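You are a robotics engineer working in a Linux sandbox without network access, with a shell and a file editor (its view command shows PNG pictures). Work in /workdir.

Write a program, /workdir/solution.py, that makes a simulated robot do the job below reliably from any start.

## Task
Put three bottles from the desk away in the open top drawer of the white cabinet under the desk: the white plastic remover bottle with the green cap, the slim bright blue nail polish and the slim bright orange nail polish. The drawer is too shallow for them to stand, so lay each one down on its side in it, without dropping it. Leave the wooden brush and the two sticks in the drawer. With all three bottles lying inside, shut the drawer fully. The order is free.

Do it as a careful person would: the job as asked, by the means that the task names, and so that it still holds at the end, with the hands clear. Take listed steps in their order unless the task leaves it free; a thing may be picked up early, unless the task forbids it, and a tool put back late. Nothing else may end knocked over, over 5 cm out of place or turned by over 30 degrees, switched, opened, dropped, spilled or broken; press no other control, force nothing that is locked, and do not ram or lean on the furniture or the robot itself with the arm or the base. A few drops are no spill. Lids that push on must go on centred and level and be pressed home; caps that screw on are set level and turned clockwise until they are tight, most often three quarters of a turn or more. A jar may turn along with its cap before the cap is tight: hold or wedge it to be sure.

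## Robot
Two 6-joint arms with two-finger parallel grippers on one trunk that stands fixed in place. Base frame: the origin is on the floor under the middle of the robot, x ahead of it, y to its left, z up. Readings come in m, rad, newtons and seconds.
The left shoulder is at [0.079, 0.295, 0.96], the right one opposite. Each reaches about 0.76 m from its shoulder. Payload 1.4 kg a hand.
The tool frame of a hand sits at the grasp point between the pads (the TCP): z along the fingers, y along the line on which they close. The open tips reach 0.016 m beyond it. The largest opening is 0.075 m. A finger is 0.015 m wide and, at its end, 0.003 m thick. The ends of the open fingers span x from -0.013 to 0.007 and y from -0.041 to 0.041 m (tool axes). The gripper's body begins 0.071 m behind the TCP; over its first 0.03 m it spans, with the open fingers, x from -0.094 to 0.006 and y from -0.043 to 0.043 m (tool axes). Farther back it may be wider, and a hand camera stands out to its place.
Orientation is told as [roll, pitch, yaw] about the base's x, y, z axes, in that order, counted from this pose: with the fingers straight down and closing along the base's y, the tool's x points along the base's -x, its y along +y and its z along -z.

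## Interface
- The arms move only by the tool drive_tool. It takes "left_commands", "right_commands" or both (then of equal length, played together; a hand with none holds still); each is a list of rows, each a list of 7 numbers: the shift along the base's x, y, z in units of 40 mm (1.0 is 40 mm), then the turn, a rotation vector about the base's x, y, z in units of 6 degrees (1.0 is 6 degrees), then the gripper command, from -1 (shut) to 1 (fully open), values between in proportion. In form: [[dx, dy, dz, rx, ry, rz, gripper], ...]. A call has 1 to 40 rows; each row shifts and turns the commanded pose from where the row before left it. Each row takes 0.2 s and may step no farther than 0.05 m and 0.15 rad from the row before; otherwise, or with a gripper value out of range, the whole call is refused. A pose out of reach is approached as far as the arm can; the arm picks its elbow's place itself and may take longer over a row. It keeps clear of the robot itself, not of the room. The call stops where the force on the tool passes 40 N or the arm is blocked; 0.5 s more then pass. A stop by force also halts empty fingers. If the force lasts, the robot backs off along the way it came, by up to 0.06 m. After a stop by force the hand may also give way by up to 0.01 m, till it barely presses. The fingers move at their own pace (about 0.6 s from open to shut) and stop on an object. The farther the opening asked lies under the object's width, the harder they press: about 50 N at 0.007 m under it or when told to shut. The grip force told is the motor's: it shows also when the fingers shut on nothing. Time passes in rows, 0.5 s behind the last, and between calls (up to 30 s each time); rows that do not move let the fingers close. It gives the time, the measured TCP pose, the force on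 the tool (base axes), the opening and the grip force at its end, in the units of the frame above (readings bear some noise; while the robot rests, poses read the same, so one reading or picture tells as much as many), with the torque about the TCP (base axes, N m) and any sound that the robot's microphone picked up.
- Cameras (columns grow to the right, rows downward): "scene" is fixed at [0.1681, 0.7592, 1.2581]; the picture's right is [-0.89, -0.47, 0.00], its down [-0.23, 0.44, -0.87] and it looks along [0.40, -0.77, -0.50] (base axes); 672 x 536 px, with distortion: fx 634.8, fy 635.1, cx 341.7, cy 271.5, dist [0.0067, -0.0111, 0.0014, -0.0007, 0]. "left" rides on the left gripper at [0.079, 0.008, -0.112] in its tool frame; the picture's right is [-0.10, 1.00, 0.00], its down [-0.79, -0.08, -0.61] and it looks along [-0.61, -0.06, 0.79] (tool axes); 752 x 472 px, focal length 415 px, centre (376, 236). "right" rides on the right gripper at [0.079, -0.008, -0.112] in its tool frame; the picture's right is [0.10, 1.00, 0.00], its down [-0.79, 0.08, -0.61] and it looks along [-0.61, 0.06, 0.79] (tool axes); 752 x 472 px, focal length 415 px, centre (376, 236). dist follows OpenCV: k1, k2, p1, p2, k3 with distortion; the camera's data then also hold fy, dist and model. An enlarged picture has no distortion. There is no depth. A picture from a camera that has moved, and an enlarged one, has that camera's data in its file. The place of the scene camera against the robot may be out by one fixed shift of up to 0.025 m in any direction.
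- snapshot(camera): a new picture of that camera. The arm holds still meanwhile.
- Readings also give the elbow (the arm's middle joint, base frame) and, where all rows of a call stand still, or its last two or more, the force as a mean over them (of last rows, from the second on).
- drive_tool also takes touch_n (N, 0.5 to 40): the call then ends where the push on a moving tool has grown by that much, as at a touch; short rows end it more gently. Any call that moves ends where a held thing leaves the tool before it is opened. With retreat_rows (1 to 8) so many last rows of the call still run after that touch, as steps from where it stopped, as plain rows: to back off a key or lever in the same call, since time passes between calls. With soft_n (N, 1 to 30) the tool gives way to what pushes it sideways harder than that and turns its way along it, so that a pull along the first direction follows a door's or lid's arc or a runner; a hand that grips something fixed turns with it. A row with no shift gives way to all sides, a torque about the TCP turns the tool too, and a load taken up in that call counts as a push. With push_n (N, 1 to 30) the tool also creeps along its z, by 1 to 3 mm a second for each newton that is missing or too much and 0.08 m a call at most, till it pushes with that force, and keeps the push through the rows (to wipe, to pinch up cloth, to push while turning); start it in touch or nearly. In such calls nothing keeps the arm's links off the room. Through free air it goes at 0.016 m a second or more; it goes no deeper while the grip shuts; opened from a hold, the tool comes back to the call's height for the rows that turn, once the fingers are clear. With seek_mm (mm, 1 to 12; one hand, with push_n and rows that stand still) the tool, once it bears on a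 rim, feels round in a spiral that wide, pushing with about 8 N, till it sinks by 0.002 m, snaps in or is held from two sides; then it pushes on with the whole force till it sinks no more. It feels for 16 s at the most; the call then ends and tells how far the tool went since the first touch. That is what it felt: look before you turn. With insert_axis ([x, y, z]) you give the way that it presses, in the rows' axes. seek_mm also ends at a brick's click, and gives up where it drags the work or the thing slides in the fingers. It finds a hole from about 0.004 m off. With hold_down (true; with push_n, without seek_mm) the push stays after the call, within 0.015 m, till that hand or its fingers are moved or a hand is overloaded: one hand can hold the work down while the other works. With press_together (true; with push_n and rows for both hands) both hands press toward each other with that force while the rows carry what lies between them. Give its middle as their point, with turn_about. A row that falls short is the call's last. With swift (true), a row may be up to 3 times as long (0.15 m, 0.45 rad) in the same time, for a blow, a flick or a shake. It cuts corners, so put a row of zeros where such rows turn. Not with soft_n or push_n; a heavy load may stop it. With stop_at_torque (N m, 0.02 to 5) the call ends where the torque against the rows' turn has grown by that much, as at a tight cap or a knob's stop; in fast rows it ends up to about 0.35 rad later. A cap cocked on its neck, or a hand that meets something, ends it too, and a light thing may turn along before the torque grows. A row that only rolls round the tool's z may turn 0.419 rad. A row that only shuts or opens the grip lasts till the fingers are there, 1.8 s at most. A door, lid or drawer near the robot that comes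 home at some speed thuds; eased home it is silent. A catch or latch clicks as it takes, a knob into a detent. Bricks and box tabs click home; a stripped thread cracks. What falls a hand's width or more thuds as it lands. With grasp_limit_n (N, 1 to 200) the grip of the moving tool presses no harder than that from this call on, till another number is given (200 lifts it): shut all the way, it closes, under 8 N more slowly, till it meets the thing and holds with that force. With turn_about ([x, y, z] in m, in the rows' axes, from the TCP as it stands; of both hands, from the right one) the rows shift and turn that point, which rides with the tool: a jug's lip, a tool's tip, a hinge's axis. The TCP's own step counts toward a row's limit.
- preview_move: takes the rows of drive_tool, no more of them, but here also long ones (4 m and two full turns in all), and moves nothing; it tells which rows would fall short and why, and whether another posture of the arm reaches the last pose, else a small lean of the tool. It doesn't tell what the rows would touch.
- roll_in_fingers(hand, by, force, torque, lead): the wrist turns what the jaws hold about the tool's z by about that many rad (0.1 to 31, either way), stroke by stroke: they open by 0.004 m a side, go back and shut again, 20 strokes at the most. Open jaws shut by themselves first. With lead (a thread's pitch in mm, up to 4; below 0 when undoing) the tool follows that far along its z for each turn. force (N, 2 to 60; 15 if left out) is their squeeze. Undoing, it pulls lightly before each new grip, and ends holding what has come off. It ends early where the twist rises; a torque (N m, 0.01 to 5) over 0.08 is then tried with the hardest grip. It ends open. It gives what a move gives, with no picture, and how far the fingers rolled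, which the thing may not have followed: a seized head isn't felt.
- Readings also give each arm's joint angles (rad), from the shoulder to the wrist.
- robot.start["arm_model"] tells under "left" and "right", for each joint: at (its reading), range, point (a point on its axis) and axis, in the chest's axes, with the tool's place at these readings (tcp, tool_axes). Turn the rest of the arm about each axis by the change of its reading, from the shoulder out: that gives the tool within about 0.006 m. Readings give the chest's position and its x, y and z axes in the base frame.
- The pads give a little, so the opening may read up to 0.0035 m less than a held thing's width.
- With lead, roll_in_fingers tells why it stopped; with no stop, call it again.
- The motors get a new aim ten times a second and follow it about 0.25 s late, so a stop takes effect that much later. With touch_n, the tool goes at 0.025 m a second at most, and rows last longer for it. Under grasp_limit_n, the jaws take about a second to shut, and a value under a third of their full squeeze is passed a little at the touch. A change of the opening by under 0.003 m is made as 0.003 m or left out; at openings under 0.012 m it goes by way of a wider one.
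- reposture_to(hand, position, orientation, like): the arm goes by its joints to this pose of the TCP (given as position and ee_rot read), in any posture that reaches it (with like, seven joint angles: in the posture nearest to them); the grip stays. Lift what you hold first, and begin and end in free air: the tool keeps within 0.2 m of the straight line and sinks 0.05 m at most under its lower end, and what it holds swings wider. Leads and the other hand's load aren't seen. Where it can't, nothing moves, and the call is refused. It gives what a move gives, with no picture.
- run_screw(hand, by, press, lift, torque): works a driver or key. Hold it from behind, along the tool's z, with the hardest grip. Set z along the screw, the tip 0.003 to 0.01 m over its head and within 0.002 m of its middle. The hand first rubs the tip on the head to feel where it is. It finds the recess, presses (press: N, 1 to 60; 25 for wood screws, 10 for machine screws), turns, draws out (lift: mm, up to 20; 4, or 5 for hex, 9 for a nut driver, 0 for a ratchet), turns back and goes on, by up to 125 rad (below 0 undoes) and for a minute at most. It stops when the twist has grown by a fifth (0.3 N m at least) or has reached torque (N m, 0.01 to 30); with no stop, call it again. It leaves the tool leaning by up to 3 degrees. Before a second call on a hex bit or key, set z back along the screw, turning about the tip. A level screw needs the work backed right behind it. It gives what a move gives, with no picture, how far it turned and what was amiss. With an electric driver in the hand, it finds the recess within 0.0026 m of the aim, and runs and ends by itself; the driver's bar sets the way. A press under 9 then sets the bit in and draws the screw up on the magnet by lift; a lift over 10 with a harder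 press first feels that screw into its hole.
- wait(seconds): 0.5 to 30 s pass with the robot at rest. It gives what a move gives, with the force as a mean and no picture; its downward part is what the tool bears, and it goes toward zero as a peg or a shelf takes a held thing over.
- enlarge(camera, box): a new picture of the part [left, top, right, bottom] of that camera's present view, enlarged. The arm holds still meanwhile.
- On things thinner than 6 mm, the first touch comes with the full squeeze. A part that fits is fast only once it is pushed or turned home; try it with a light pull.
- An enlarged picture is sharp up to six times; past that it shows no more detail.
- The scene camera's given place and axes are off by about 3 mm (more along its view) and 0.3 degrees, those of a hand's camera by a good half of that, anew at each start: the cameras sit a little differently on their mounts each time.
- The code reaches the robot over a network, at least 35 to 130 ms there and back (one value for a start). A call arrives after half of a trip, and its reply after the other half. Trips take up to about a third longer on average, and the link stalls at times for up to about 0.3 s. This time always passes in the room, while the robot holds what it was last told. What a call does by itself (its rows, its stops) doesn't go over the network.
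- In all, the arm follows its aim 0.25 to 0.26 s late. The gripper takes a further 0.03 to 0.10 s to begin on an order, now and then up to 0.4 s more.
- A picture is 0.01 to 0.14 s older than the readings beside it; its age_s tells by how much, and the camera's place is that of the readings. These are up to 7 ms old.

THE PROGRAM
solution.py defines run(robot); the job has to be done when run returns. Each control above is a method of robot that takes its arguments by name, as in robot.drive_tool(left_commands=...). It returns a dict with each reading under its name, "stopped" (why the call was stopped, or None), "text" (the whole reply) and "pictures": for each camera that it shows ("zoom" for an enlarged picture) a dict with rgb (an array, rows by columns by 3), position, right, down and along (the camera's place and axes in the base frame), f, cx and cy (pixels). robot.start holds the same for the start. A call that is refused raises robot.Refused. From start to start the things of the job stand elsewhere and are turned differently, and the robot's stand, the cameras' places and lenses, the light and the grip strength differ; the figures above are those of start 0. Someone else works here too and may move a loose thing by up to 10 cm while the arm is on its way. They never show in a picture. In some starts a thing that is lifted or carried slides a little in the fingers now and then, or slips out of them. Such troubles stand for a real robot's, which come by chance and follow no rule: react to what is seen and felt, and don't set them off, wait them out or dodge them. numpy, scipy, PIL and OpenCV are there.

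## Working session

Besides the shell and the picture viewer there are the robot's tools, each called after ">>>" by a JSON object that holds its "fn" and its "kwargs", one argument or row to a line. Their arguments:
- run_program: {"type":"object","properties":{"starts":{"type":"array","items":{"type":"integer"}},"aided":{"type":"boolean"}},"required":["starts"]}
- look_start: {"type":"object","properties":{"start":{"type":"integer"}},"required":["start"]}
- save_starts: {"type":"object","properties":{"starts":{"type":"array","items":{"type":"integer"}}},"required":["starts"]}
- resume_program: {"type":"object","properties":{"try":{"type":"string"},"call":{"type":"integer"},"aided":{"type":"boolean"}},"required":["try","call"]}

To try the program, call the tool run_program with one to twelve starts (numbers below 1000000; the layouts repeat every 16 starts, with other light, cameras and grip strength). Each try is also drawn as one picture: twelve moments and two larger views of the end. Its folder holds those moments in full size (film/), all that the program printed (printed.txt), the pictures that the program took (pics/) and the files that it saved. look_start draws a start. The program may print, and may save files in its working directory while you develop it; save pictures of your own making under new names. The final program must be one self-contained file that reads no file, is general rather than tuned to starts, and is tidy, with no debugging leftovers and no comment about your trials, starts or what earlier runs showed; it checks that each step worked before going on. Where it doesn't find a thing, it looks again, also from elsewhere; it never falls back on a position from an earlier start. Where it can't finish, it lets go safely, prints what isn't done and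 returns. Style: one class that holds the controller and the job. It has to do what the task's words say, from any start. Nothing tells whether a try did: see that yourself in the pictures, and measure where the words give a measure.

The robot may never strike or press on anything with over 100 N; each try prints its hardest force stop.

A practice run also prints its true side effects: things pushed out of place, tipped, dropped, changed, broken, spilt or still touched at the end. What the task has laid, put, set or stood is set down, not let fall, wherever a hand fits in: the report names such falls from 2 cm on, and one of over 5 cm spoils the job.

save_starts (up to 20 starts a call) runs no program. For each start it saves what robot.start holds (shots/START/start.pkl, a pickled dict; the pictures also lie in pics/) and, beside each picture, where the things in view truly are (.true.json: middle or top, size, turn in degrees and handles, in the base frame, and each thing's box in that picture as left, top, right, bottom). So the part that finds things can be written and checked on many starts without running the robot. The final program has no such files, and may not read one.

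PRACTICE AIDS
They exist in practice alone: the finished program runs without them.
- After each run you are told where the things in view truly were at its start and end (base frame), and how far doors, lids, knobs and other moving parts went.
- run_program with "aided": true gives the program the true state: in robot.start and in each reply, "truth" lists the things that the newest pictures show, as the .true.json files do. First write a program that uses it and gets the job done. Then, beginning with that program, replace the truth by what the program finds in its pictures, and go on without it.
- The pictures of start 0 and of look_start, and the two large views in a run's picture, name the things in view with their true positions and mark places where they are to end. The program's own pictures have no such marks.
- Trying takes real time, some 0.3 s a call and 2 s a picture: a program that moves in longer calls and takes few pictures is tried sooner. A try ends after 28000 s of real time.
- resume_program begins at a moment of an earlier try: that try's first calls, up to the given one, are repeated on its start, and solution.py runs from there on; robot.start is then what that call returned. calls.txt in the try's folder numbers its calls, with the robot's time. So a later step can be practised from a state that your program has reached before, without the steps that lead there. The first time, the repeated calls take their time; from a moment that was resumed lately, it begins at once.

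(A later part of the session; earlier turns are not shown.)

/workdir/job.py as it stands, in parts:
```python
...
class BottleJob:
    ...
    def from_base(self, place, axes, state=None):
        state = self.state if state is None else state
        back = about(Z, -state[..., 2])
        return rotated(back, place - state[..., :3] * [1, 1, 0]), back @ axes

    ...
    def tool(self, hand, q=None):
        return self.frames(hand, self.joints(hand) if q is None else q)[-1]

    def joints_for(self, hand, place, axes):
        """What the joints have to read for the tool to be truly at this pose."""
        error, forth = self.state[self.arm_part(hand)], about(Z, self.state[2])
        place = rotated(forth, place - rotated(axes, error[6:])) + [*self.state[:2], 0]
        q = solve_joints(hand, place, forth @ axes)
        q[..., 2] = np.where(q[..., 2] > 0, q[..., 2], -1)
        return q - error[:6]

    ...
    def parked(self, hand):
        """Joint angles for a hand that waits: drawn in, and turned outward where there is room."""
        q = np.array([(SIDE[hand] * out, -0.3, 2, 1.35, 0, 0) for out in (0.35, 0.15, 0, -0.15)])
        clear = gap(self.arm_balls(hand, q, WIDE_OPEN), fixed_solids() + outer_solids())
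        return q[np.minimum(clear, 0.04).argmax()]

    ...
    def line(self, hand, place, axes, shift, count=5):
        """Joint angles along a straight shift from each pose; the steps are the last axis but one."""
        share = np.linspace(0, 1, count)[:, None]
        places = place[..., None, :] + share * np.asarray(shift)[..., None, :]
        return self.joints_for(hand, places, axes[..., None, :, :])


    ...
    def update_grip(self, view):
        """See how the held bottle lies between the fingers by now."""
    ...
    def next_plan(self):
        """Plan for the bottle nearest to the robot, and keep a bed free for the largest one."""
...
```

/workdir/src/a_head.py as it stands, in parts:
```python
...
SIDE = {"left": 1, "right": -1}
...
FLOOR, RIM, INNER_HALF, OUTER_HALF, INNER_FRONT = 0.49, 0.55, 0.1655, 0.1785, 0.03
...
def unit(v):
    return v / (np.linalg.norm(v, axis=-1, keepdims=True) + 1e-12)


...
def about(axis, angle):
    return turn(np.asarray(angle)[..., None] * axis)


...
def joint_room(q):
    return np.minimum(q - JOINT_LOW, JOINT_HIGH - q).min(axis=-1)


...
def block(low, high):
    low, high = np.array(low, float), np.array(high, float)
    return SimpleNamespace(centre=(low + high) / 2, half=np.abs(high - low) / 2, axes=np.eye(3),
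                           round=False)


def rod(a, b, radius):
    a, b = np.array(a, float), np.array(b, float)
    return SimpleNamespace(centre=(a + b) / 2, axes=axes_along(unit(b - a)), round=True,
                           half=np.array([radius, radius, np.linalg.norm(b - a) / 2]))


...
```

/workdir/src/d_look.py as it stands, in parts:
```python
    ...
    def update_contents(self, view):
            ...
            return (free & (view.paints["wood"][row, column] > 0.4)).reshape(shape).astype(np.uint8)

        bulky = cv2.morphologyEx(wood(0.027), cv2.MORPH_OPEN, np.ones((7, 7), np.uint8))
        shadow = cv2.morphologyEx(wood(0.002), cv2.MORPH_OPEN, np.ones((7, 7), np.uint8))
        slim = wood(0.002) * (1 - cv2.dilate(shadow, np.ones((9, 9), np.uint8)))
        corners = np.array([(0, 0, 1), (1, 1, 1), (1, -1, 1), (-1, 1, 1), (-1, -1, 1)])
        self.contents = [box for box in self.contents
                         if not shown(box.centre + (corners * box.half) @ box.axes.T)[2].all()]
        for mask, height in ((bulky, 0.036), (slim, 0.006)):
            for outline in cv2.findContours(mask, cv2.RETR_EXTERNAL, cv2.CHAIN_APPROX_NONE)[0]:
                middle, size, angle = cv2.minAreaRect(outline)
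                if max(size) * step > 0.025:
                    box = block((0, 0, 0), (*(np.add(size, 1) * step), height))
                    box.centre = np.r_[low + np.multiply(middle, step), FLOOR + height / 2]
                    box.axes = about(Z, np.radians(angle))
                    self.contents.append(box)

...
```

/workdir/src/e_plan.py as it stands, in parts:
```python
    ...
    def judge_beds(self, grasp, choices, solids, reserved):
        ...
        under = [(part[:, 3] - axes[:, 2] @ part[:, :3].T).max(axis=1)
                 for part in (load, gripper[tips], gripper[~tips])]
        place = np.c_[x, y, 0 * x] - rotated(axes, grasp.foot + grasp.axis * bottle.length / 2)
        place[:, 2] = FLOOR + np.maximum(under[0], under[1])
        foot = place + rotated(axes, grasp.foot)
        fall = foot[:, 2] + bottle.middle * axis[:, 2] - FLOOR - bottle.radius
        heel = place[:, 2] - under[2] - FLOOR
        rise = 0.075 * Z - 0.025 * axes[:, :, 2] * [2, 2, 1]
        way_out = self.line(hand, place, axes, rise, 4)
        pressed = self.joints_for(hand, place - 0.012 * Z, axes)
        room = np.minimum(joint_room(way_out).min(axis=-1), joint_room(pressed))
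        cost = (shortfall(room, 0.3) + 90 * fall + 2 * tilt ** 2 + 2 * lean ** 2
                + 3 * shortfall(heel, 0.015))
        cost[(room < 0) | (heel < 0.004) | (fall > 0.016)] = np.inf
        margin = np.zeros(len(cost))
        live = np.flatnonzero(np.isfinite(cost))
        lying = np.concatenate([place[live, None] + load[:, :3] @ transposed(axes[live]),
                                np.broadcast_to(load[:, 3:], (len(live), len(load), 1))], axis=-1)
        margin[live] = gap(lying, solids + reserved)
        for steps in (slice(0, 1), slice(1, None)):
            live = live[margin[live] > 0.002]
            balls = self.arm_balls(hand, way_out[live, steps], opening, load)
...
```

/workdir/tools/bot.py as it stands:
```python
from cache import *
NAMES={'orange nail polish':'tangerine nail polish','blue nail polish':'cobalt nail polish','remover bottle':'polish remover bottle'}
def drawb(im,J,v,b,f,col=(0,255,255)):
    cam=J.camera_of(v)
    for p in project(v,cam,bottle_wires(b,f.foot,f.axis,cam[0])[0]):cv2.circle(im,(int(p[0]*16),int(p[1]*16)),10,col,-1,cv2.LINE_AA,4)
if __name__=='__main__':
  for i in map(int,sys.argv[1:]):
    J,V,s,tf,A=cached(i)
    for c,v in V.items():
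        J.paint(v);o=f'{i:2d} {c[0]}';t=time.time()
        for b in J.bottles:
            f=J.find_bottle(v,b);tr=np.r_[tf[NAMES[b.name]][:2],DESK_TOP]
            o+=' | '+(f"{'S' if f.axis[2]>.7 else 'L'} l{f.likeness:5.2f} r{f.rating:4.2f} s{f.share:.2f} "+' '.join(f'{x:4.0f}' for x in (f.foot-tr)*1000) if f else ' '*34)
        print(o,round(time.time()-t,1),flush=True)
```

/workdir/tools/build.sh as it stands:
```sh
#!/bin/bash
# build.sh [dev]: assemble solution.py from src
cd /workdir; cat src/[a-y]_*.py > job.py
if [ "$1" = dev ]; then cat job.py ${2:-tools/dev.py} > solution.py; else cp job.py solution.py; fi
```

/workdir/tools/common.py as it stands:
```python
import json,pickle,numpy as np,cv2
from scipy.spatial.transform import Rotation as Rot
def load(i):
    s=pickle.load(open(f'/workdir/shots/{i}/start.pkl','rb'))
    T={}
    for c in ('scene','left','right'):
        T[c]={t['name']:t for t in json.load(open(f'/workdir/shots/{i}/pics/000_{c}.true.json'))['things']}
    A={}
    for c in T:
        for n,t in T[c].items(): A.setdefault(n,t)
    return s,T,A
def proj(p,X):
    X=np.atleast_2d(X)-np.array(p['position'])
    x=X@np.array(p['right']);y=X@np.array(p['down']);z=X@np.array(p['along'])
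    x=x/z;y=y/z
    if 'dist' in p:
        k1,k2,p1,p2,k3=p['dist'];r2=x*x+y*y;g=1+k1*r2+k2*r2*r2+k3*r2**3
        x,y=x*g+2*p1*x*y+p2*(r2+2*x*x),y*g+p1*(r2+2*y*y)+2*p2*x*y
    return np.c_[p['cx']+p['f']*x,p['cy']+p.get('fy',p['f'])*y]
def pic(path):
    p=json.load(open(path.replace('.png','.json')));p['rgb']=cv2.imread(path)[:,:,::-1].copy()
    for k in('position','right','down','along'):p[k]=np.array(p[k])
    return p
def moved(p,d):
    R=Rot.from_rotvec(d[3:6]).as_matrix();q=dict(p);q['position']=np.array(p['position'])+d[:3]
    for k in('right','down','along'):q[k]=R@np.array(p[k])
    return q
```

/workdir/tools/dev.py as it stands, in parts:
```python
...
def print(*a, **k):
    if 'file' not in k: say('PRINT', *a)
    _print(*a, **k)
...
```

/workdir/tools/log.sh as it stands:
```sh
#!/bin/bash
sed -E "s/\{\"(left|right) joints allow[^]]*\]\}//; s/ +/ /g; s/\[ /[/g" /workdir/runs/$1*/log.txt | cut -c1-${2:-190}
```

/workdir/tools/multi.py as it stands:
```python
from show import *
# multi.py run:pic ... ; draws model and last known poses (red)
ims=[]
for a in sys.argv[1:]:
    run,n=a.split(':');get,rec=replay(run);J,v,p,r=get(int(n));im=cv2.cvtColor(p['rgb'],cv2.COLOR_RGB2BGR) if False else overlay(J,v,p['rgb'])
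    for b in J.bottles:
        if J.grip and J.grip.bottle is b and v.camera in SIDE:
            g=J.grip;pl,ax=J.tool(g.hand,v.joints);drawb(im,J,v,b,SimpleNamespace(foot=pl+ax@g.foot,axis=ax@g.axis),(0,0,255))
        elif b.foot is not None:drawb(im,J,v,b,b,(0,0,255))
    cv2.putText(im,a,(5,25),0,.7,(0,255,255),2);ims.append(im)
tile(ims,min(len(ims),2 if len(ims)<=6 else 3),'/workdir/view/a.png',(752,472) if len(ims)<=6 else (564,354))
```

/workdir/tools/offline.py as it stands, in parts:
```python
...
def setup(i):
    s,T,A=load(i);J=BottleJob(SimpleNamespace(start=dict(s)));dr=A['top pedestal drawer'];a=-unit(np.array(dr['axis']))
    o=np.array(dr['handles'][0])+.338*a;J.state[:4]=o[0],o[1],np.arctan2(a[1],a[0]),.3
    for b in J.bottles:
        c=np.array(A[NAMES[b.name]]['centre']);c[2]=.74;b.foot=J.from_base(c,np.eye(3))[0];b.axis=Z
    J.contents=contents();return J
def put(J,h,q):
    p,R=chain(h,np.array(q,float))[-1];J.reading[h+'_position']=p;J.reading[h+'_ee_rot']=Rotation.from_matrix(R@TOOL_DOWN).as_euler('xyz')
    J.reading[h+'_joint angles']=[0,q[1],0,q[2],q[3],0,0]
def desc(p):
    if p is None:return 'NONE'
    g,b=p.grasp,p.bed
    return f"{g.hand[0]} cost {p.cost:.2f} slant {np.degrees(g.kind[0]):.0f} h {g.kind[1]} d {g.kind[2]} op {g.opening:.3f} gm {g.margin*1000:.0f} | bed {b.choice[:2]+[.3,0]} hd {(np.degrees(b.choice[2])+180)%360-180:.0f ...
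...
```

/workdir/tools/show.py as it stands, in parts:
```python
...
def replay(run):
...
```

```bash
cd /workdir; tools/log.sh 012_start29 170 | awk '/pic14 /{p=1} /pic15 /{p=0} p' | grep -v "route\|CONF\|unconf"; tools/log.sh 012_start29 170 | grep -A22 PUSH_DRAWER | tail -14;  cd tools; export OMP_NUM_THREADS=1 OPENBLAS_NUM_THREADS=1; python3 multi.py 012_start29:8 012_start29:14 012_start29:15 012_start29:50
```

```text
 LOOK left pic14 (1.7s) merit 73 hits 73 share 0.58 prior 0.7 out 294.7 tool moved [3.1 -4.8 0.9]
 grip was [72. 0. 26.9] [-91. 0. -41.]
 grip L l0.16/0.21 r0.44 s0.58 [-211.4 -119.7 610.2] [19 94 29] now [72. 0. 26.9] [-91. 0. -41.]
 contents [-162.1 79.4][47.4 97.4 36. ] [-129.3 -71.5][7.7 106.8 6. ] [-164.9 -72.4][7.2 106.7 6. ]
 REBED bed [-198.1 -59.7] hd 76 tilt 15 lean -9 m 21 fall 15 place [-195. -50.6 528.6]
SET_DOWN real 291s
 slide to [-197.1 -46.9 568.4]
 #56 t151 l n10 d [2.8 8.1 -61.7] at [-198.4 -46.7 568.6] F [-1.4, 0.4, -0.5] op 41.4 g18.9 
 slide to [-195. -50.6 542.6]
 #57 t153 l n6 d [2.1 -5.3 -26.4] at [-195.1 -50.4 542.7] F [-2.4, 1.6, 1.4] op 41.4 g18.9 
 #58 t155 l n4 d [-0. -0.8 -5.5] at [-195.2 -51.1 535.8] F [-8.9, 4.6, 5.4] op 41.4 g18.9 
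 #59 t156 l n4 d [0.8 1.7 -6.3] at [-194.1 -50.9 530.8] F [-1.8, 0.6, 0.3] op 41.4 g18.6 
 #60 t157 l n4 d [-0.8 -0. -6.2] at [-193.9 -51.6 527.5] F [-6.0, 2.8, 3.4] op 41.4 g18.4 
 #61 t159 l n4 d [0.1 1.6 -5.8] at [-191.3 -50.5 523.5] F [-6.2, 2.8, 4.7] op 41.4 g18.4 
 #62 t160 l n4 d [-3.3 -2.1 -6.1] at [-190.3 -52.1 518.8] F [5.4, -0.7, -2.6] op 41.4 g18.8 
 #63 t162 l n4 d [-2.2 0.8 -5.8] at [-190.1 -51.3 516.7] F [-5.2, 5.1, 6.9] op 41.4 g19.5 
 #64 t163 l n4 d [-2.9 0.6 -5.9] at [-189.6 -50.8 516.8] F [-6.1, 5.7, 10.4] op 41.4 g19.3 
 #65 t164 l n1 d [5.1 -1.3 11.7] at [-189.7 -51.7 517.2] F [6.8, 0.0, -0.6] op 41.4 g19.1 
 #66 t165 l n2 d [0. 0. 0.] at [-190.4 -52.4 517.3] F [6.7, -1.0, -2.3] op 43.3 g6.8 {'grasp_limit_n': 3} 
 #67 t166 l n2 d [0. 0. 0.] at [-186.2 -54.9 519.2] F [3.0, -1.4, -1.3] op 60.4 g0.1 
 slide to [-191.5 -45.6 618.6]
 #68 t169 l n14 d [-0.9 9.1 109.5] at [-200.6 -44.8 615.4] F [5.0, -1.9, -3.6] op 60.4 g0.0 
SURVEY real 337s
 #69 t174 l n19 d [-91.9 73.6 221.2] at [-292.6 42.1 831.3] F [5.3, -2.4, -1.5] op 74.9 g0.0 
 #166 t448 l n10 d [49.9 2.3 -4.5] at [-239.3 168.2 552.6] F [-4.3, -1.3, 3.7] op 0.0 g0.1 
 #167 t451 l n10 d [58.9 1. 4.7] at [-184.8 167.1 551.5] F [-4.7, -0.9, 3.6] op 0.0 g0.1 
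 #168 t453 l n9 d [56.3 1.4 5.1] at [-131.3 166.5 550.2] F [-6.2, -1.2, 3.2] op 0.0 g0.0 
 #169 t455 l n8 d [38.2 1.2 4.8] at [-95.3 166.2 549.8] F [-6.0, -1.0, 2.9] op 0.0 g0.1 
 #170 t457 l n6 d [26.2 0.9 4.4] at [-70. 165.9 549.8] F [-7.0, -1.0, 3.2] op 0.0 g0.1 
 #171 t459 l n5 d [17.9 0.8 4. ] at [-53.4 166.1 550.4] F [-7.2, -0.9, 3.5] op 0.0 g0.1 
 #172 t460 l n5 d [12.5 0.6 3.5] at [-42. 166.3 551.5] F [-8.2, -1.7, 3.1] op 0.0 g0.1 
 #173 t462 l n5 d [8.9 0.4 2.8] at [-32.8 166.6 552.6] F [-8.1, -1.0, 3.7] op 0.0 g0.0 
 #174 t463 l n4 d [6.1 0.2 2.4] at [-12.6 169.8 569. ] F [-9.5, -1.2, 6.7] op 0.0 g0.0 {'heard': 'click'}
 #175 t465 l n4 d [4. -4. -3.4] at [-11.7 169.5 568.2] F [-25.6, 1.4, 18.3] op 0.0 g0.0 
 #176 t466 l n4 d [4. -1.1 -2.8] at [-14.6 167.9 565.8] F [-3.6, -0.5, 1.6] op 0.0 g0.1 {'stopped': 'stopped in row 3 (left hand): the force on the tool passed its limit 
 #177 t468 l n11 d [-79.9 -4.5 -0.4] at [-97.7 166.8 558.7] F [2.8, 0.9, -3.9] op 0.0 g0.0 
 route left (0.9s) to [-126.5 7.6 752. ] q [-26. 65. 58. 36. -12. -21.] clear [82. 86. 81. 76. 70. 56. 58. 61. 62.]
 #178 t474 l n22 d [-29.7 -162.4 202.3] at [-125.7 9. 753.8] F [-0.5, 0.6, -2.2] op 74.9 g0.0 
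```

View /workdir/view/a.png

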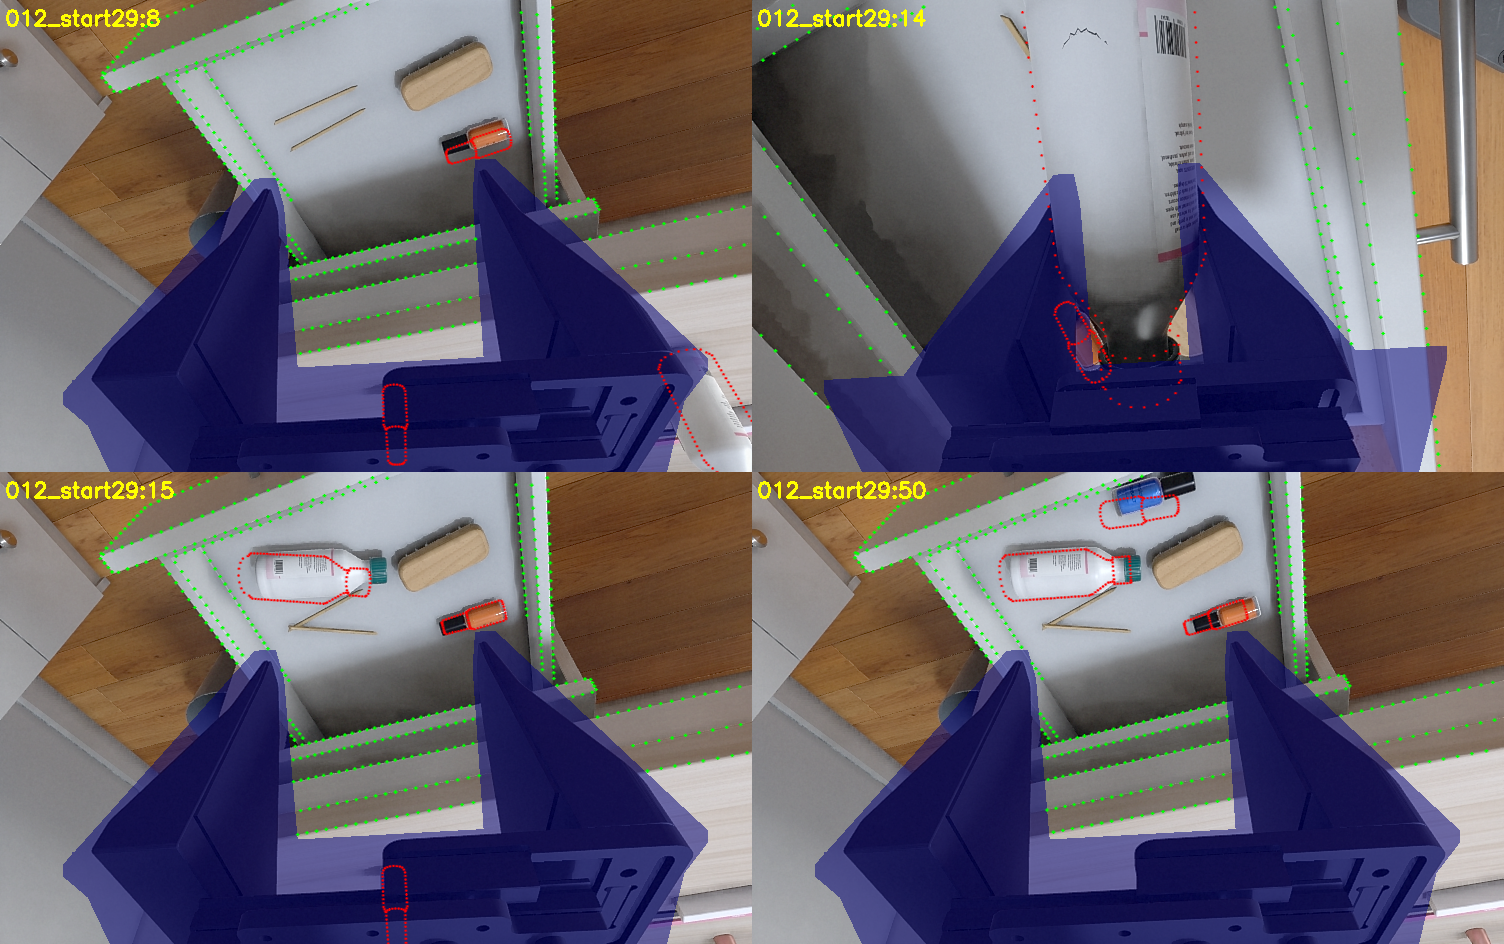

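```bash
cd /workdir; ls runs/012_start26; python3 - <<'E'
import pickle,glob,numpy as np
END={'011_start5':{'tan':(0.481,-0.458),'cob':(0.721,-0.456)},'011_start6':{'tan':(0.713,-0.141),'cob':(0.719,-0.045),'pol':(0.861,-0.104)},'012_start18':{'tan':(0.714,-0.12),'pol':(0.884,-0.062)},'012_start26':{'tan':(0.866,-0.074),'pol':(0.737,-0.099)},'012_start30':{'tan':(0.72,-0.143),'pol':(0.861,-0.07)}}
for run,e in END.items():
    rec=pickle.load(open(f'runs/{run}/rec.pkl','rb'));last={};
    for r in rec:
        for t in r['truth'] or []:
            if t['name']=='top pedestal drawer':dr=t
        if dr['now']<.25:
            print('   after:',[(t['name'],t['centre']) for t in r['truth'] if t['centre'][2]<.55 and 'drawer' not in t['name']]);break
        now=dr['now']
        for t in r['truth'] or []:
            if 'cap' not in t['name']:last[t['name'][:3]]=t
    ax=-np.array(dr['axis'][:2])
    for k,p in e.items():print(run,k,'yaw',last[k]['yaw'],'moved in drawer',np.round((np.array(p)-last[k]['centre'][:2]-ax*now)*1000))
E
sed -n 1,60p tools/offline.py | cut -c1-220
```

```text
calls.txt
film
film.png
joints.pkl
log.txt
pics
printed.txt
rec.pkl
solution.py
   after: [('tangerine nail polish', [0.481, -0.458, 0.503]), ('cobalt nail polish', [0.721, -0.456, 0.503]), ('polish remover bottle', [0.626, -0.541, 0.514]), ('tangerine nail polish brush cap', [0.491, -0.45, 0.503]), ('nail brush', [0.646, -0.364, 0.507]), ('orangewood stick', [0.537, -0.466, 0.492]), ('orangewood stick', [0.562, -0.491, 0.492]), ('lid', [0.653, -0.486, 0.514])]
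011_start5 tan yaw -51.0 moved in drawer [ 1. -0.]
011_start5 cob yaw -29.0 moved in drawer [ 6. -4.]
   after: [('tangerine nail polish', [0.713, -0.141, 0.503]), ('cobalt nail polish', [0.719, -0.045, 0.503]), ('polish remover bottle', [0.861, -0.104, 0.514]), ('tangerine nail polish brush cap', [0.714, -0.127, 0.503]), ('cobalt nail polish brush cap', [0.729, -0.054, 0.503]), ('nail brush', [0.765, 0.05, 0.507]), ('orangewood stick', [0.761, -0.1, 0.492]), ('orangewood stick', [0.796, -0.1, 0.492]), ('lid', [0.831, -0.052, 0.514])]
011_start6 tan yaw -4.0 moved in drawer [5. 0.]
011_start6 cob yaw -130.0 moved in drawer [6. 0.]
011_start6 pol yaw 30.0 moved in drawer [ 3. -1.]
   after: [('tangerine nail polish', [0.714, -0.12, 0.503]), ('cobalt nail polish', [0.869, -0.126, 0.503]), ('polish remover bottle', [0.884, -0.062, 0.514]), ('tangerine nail polish brush cap', [0.714, -0.107, 0.503]), ('nail brush', [0.765, 0.05, 0.507]), ('orangewood stick', [0.76, -0.1, 0.492]), ('orangewood stick', [0.795, -0.1, 0.492]), ('lid', [0.848, -0.013, 0.514]), ('cobalt nail polish brush cap', [0.863, -0.114, 0.503])]
012_start18 tan yaw -3.0 moved in drawer [9. 0.]
012_start18 pol yaw 37.0 moved in drawer [10.  3.]
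   after: [('tangerine nail polish', [0.866, -0.074, 0.503]), ('cobalt nail polish', [0.87, -0.135, 0.503]), ('polish remover bottle', [0.737, -0.099, 0.514]), ('lid', [0.741, -0.039, 0.514]), ('nail brush', [0.765, 0.05, 0.507]), ('orangewood stick', [0.761, -0.1, 0.492]), ('orangewood stick', [0.796, -0.1, 0.492]), ('tangerine nail polish brush cap', [0.86, -0.062, 0.503]), ('cobalt nail polish brush cap', [0.864, -0.122, 0.503])]
012_start26 tan yaw 24.0 moved in drawer [4. 0.]
012_start26 pol yaw -3.0 moved in drawer [12.  0.]
   after: [('tangerine nail polish', [0.72, -0.143, 0.503]), ('cobalt nail polish', [0.718, -0.044, 0.503]), ('polish remover bottle', [0.861, -0.07, 0.514]), ('tangerine nail polish brush cap', [0.721, -0.129, 0.503]), ('cobalt nail polish brush cap', [0.728, -0.054, 0.503]), ('nail brush', [0.764, 0.05, 0.507]), ('orangewood stick', [0.759, -0.1, 0.492]), ('orangewood stick', [0.794, -0.1, 0.492]), ('lid', [0.832, -0.016, 0.514])]
012_start30 tan yaw -6.0 moved in drawer [5. 0.]
012_start30 pol yaw -152.0 moved in drawer [6. 2.]
import sys,time;sys.path.insert(0,'/workdir/tools');sys.path.insert(0,'/workdir')
from common import load
from job import *
import job
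np.set_printoptions(precision=3,suppress=True,linewidth=200)
NAMES={'orange nail polish':'tangerine nail polish','blue nail polish':'cobalt nail polish','remover bottle':'polish remover bottle'}
def contents(out=0.3):
    b=block((-.018,-.045,0),(.018,.045,.034));b.centre=np.array([.133-out,.08,.507]);b.axes=about(Z,np.radians(10))
    S=[b]
    for u,a in((.128,6),(.163,12)):
        d=about(Z,np.radians(a))@Y*.055;c=np.array([u-out,-.07,.492]);S.append(rod(c-d,c+d,.004))
    return S
def setup(i):
    s,T,A=load(i);J=BottleJob(SimpleNamespace(start=dict(s)));dr=A['top pedestal drawer'];a=-unit(np.array(dr['axis']))
    o=np.array(dr['handles'][0])+.338*a;J.state[:4]=o[0],o[1],np.arctan2(a[1],a[0]),.3
    for b in J.bottles:
        c=np.array(A[NAMES[b.name]]['centre']);c[2]=.74;b.foot=J.from_base(c,np.eye(3))[0];b.axis=Z
    J.contents=contents();return J
def put(J,h,q):
    p,R=chain(h,np.array(q,float))[-1];J.reading[h+'_position']=p;J.reading[h+'_ee_rot']=Rotation.from_matrix(R@TOOL_DOWN).as_euler('xyz')
    J.reading[h+'_joint angles']=[0,q[1],0,q[2],q[3],0,0]
def desc(p):
    if p is None:return 'NONE'
    g,b=p.grasp,p.bed
    return f"{g.hand[0]} cost {p.cost:.2f} slant {np.degrees(g.kind[0]):.0f} h {g.kind[1]} d {g.kind[2]} op {g.opening:.3f} gm {g.margin*1000:.0f} | bed {b.choice[:2]+[.3,0]} hd {(np.degrees(b.choice[2])+180)%360-180:.0f
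if __name__=='__main__':
    for i in map(int,sys.argv[1:]):
        J=setup(i)
        for h in SIDE:put(J,h,[.3*SIDE[h],-.2,2,1.3,0,0])
        for b in J.bottles:
            t=time.time();p=J.plan_for(b);print(i,b.name[:4],desc(p),round(time.time()-t,1))
            if p:b.foot=p.bed.foot.copy();b.foot[2]=FLOOR+b.radius;b.axis=unit(p.bed.axis*[1,1,0])
```

```bash
cd /workdir; export OMP_NUM_THREADS=1 OPENBLAS_NUM_THREADS=1; python3 - <<'E'
def sub(f,a,b,n=1):
    s=open(f).read(); assert s.count(a)>=1,(f,a); open(f,'w').write(s.replace(a,b))
sub('src/e_plan.py','''        way_out = self.line(hand, place, axes, rise, 4)
        pressed = self.joints_for(hand, place - 0.012 * Z, axes)
        room = np.minimum(joint_room(way_out).min(axis=-1), joint_room(pressed))
''','''        way_out = self.line(hand, place, axes, rise, 4)
        sinking = np.clip(place[:, 2] - FLOOR - under[1], 0, fall + 0.004)
        way_out[:, 0] = self.joints_for(hand, place - sinking[:, None] * Z, axes)
        pressed = self.joints_for(hand, place - (sinking[:, None] + 0.008) * Z, axes)
        room = np.minimum(joint_room(way_out).min(axis=-1), joint_room(pressed))
''')
sub('src/d_look.py','(slim, 0.006)','(slim, 0.012)')
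s=open('tools/offline.py').read()
s=s[:s.index('def desc(')].replace("S.append(rod(c-d,c+d,.004))","k=block((0,0,0),(.007,.107,.012));k.centre=c+.004*Z;k.axes=about(Z,np.radians(a));S.append(k)").replace("b=block((-.018,-.045,0),(.018,.045,.034))","b=block((-.022,-.049,0),(.022,.049,.036))")
s+='''def desc(p):
    if p is None:return 'NONE'
    g,b=p.grasp,p.bed
    return f"{g.bottle.name[0]}{g.hand[0].upper()} c{p.cost:4.1f} s{np.degrees(g.slant):.0f} gm{g.margin*1000:2.0f} ({b.choice[0]*1000:4.0f},{b.choice[1]*1000:4.0f},{(np.degrees(b.choice[2])+180)%360-180:4.0f}) m{b.margin*1000:2.0f}"
def playout(J):
    out=[]
    for h in SIDE:put(J,h,J.parked(h))
    for _ in range(3):
        p=J.next_plan();out.append(desc(p))
        if not p:break
        b=p.grasp.bottle;b.foot=p.bed.foot.copy();b.foot[2]=FLOOR+b.radius;b.axis=unit(p.bed.axis*[1,1,0]);J.hand=p.grasp.hand
    return out
if __name__=='__main__':
    for i in map(int,sys.argv[1:]):
        J=setup(i);t=time.time();print(f'{i:2d}',' | '.join(playout(J)),round(time.time()-t),flush=True)
'''
open('tools/offline.py','w').write(s)
E
tools/build.sh dev; cd tools; python3 offline.py 0 1 2 3 4 5 6 7 > /tmp/o1 & python3 offline.py 8 9 10 11 12 13 14 15 > /tmp/o2; wait; cat /tmp/o1 /tmp/o2
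```

```text
 0 oR c 1.1 s90 gm23 (-216,-104,  89) m18 | bL c 1.5 s80 gm20 (-223,  -6, -87) m17 | rL c 1.1 s70 gm24 ( -68,  34,-127) m19 15
 1 oR c 1.2 s90 gm23 (-218,-102,  90) m18 | bR c 1.9 s80 gm21 ( -78,-100, 112) m20 | rL c 1.6 s70 gm23 ( -74,  21,-126) m19 15
 2 rR c 1.6 s85 gm25 ( -74, -58, 115) m20 | oR c 0.7 s80 gm21 (-220,-100,  88) m19 | bR c 1.5 s80 gm21 (-223,  -0, -61) m16 15
 3 oR c 0.9 s85 gm23 (-219, -93,  89) m20 | bL c 1.6 s75 gm20 (-222,   4, -59) m16 | rL c 1.1 s70 gm25 ( -68,  28,-124) m19 17
 4 oL c 2.3 s90 gm23 ( -80,  97, -96) m20 | bR c 2.9 s75 gm20 ( -81, -98, 121) m19 | rL c 7.0 s75 gm18 (-213, -82,  69) m 8 4
 5 oR c 1.2 s75 gm20 (-221, -95,  83) m20 | rR c 1.0 s80 gm35 ( -66, -70, 109) m21 | bR c 1.3 s75 gm20 ( -77,  67, 105) m20 13
 6 oR c 1.0 s80 gm21 (-219,-105,  83) m19 | bR c 1.5 s80 gm21 (-222,   2, -63) m16 | rR c 6.3 s80 gm 6 ( -56, -68, 119) m18 8
 7 oR c 1.2 s85 gm23 (-215,-105,  92) m18 | bL c 2.0 s85 gm17 (-225,  -7, -90) m18 | rL c 1.1 s70 gm23 ( -82,  22,-125) m19 15
 8 oR c 1.0 s85 gm23 (-220, -91,  91) m21 | bR c 1.4 s75 gm20 ( -72,-100, 113) m20 | rL c 1.4 s70 gm23 ( -67,  35,-127) m19 14
 9 oR c 1.3 s85 gm23 (-217, -94,  90) m19 | bL c 2.0 s80 gm20 (-219,  -5, -54) m17 | rL c 5.7 s80 gm 6 ( -55,  53,-115) m22 9
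10 oR c 1.0 s75 gm20 (-220,-103,  86) m19 | bR c 1.9 s65 gm18 (-223,  12, -64) m16 | rR c 2.1 s75 gm18 ( -62, -77, 118) m17 13
11 oR c 1.3 s85 gm23 (-217, -98,  92) m20 | bL c 2.0 s80 gm20 (-217,  -9, -48) m18 | rL c 1.3 s70 gm23 ( -65,  42,-124) m20 14
12 oL c 1.2 s80 gm21 (-221, -60, -80) m19 | bL c 1.7 s75 gm20 ( -67, -68,-123) m20 | rL c 1.3 s70 gm25 ( -70,  40,-123) m19 12
13 oR c 1.8 s90 gm23 (-212,-107,  91) m16 | bL c 2.3 s75 gm20 (-217, -16,  41) m15 | rL c 2.1 s70 gm26 ( -68,  20,-137) m18 10
14 rR c 1.5 s80 gm51 ( -75, -47, 117) m20 | oR c 0.7 s85 gm23 (-219, -88,  89) m19 | bR c 1.5 s75 gm20 (-221,  17, -65) m15 15
15 oR c 1.3 s90 gm23 (-217, -95,  93) m20 | bR c 2.3 s85 gm17 (-207,   5,  -9) m17 | rL c 4.7 s75 gm21 ( -94,   2,  82) m12 8
```

```bash
cd /workdir/tools; export OMP_NUM_THREADS=1 OPENBLAS_NUM_THREADS=1; cat > griptruth.py <<'E'
from show import *
def true_grip(J,v,r):
    b=J.grip.bottle;T={t['name']:t for t in r['truth']};n=NAMES[b.name];c='lid' if 'remo' in n else n+' brush cap'
    if n not in T:return None
    t=T[n];mid,_=J.from_base(np.array(t['centre']),np.eye(3));pl,ax=J.tool(v.camera,v.joints)
    a0=ax@J.grip.axis;el=np.radians(90-t['tilt']);a=unit(a0*[1,1,0])*np.cos(el)+Z*np.sin(el)
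    return (mid-a*(.0665 if 'remo' in n else .029)-pl)@ax,a@ax
def ang(a):return np.degrees(np.arctan2(-a[2],-a[0]))
if __name__=='__main__':
  for run in sys.argv[1:]:
    get,rec=replay(run)
    for r in rec:
        if not r['grip']:continue
        J,v,p,r=get(r['n']);t=true_grip(J,v,r);g=J.grip
        if t is None:continue
        mid=lambda f,a:(f+a*g.bottle.middle)*1000
        o=f"{run[-2:]}:{r['n']:2d} {g.bottle.name[:4]} true ang {ang(t[1]):3.0f} mid {np.round(mid(*t))} | assumed err {ang(g.axis)-ang(t[1]):3.0f} {np.round(mid(g.foot,g.axis)-mid(*t))}"
        J.update_grip(v);print(o,f"| fit err {ang(g.axis)-ang(t[1]):3.0f} {np.round(mid(g.foot,g.axis)-mid(*t))}")
E
python3 griptruth.py 011_start4 011_start7 012_start18 012_start19 012_start25 012_start26 012_start27 012_start28 012_start29
```

```text
t4: 8 oran true ang   5 mid [-1. -1.  4.] | assumed err  -0 [ 1.  1. -1.] | fit err   4 [ 4.  2. -3.]
t4:14 remo true ang  13 mid [ 24. -10.  16.] | assumed err  -3 [ 4. 10. -6.] | fit err  -3 [ 4. 10. -6.]
t4:30 blue true ang  21 mid [-2. -2.  5.] | assumed err  -0 [ 1.  2. -1.] | fit err   3 [-3.  3. -0.]
t7: 5 oran true ang  10 mid [-5.  4.  6.] | assumed err   0 [ 4. -4. -3.] | fit err   4 [10. -2. -4.]
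t7:10 blue true ang  16 mid [4. 3. 6.] | assumed err  -1 [-3. -3. -3.] | fit err   7 [ 2. -1. -4.]
t7:15 remo true ang  17 mid [18.  4.  4.] | assumed err  -1 [-0. -4. -1.] | fit err  -1 [-0. -4. -1.]
18: 5 remo true ang  10 mid [-14.  10.  -7.] | assumed err  -1 [ 15. -10.   3.] | fit err  -1 [ 15. -10.   3.]
18:10 oran true ang   5 mid [-6. 13.  5.] | assumed err   0 [  5. -13.  -3.] | fit err   6 [  9. -11.  -4.]
18:15 blue true ang  10 mid [ 5. -5.  4.] | assumed err   0 [-6.  5. -1.] | fit err   6 [-3.  7. -1.]
18:16 blue true ang  11 mid [-12.  12.   1.] | assumed err   2 [ 10. -11.   3.] | fit err   5 [ 14. -10.   2.]
19: 8 oran true ang   5 mid [-5. -4.  2.] | assumed err  -0 [5. 4. 0.] | fit err   5 [6. 5. 0.]
19:14 blue true ang  16 mid [ 5.  3. -5.] | assumed err  -0 [-5. -3.  7.] | fit err  -1 [-6. -2. 11.]
19:26 remo true ang  26 mid [ 0. -2.  3.] | assumed err  -0 [ 0.  2. -5.] | fit err  -0 [ 0.  2. -5.]
25: 6 oran true ang  -0 mid [-2. -7.  7.] | assumed err   1 [ 4.  7. -4.] | fit err   6 [ 7.  5. -3.]
25:12 blue true ang  11 mid [-5.  8.  6.] | assumed err  -0 [ 6. -8. -4.] | fit err   4 [11. -6. -4.]
25:17 remo true ang  13 mid [33.  6. 22.] | assumed err  -3 [ -2.  -6. -11.] | fit err   2 [-8. -4.  1.]
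26: 5 oran true ang  11 mid [-8. 13.  1.] | assumed err  -0 [  8. -13.   2.] | fit err  -0 [  8. -13.   2.]
26:10 blue true ang  26 mid [-6. 13. -3.] | assumed err  -1 [  7. -13.   5.] | fit err   3 [  3. -12.   6.]
26:15 remo true ang  16 mid [24. 16. 21.] | assumed err  -1 [  4. -16.  -8.] | fit err   5 [ -6. -15.   5.]
27: 5 oran true ang  21 mid [-2. -4.  3.] | assumed err  -1 [1. 4. 1.] | fit err   3 [-1.  4.  0.]
27:10 blue true ang  16 mid [-6. -3.  9.] | assumed err  -0 [ 6.  3. -6.] | fit err   5 [ 5.  4. -4.]
27:18 remo true ang  22 mid [13.  3. 11.] | assumed err  -2 [ 4. -3. -6.] | fit err  -2 [ 4. -3. -6.]
28: 8 oran true ang  11 mid [-11.  -9.   7.] | assumed err  -1 [11.  9. -3.] | fit err  -1 [11.  9. -3.]
28:13 blue true ang  16 mid [-11.  10.   7.] | assumed err  -0 [ 10. -10.  -6.] | fit err  -1 [  7. -10.  -4.]
28:21 remo true ang  22 mid [23.  8. 13.] | assumed err  -2 [-4. -8. -8.] | fit err  -2 [-4. -8. -8.]
29: 7 oran true ang   1 mid [  6. -12.  -9.] | assumed err  -0 [-6. 12. 11.] | fit err   3 [ 1. 12.  7.]
29:14 remo true ang  26 mid [-5. 11. -4.] | assumed err  -2 [ 22. -11.   6.] | fit err  -2 [ 22. -11.   6.]
29:49 blue true ang  15 mid [-28.   5.   5.] | assumed err  -0 [27. -5. -1.] | fit err   4 [22. -6. -3.]
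```

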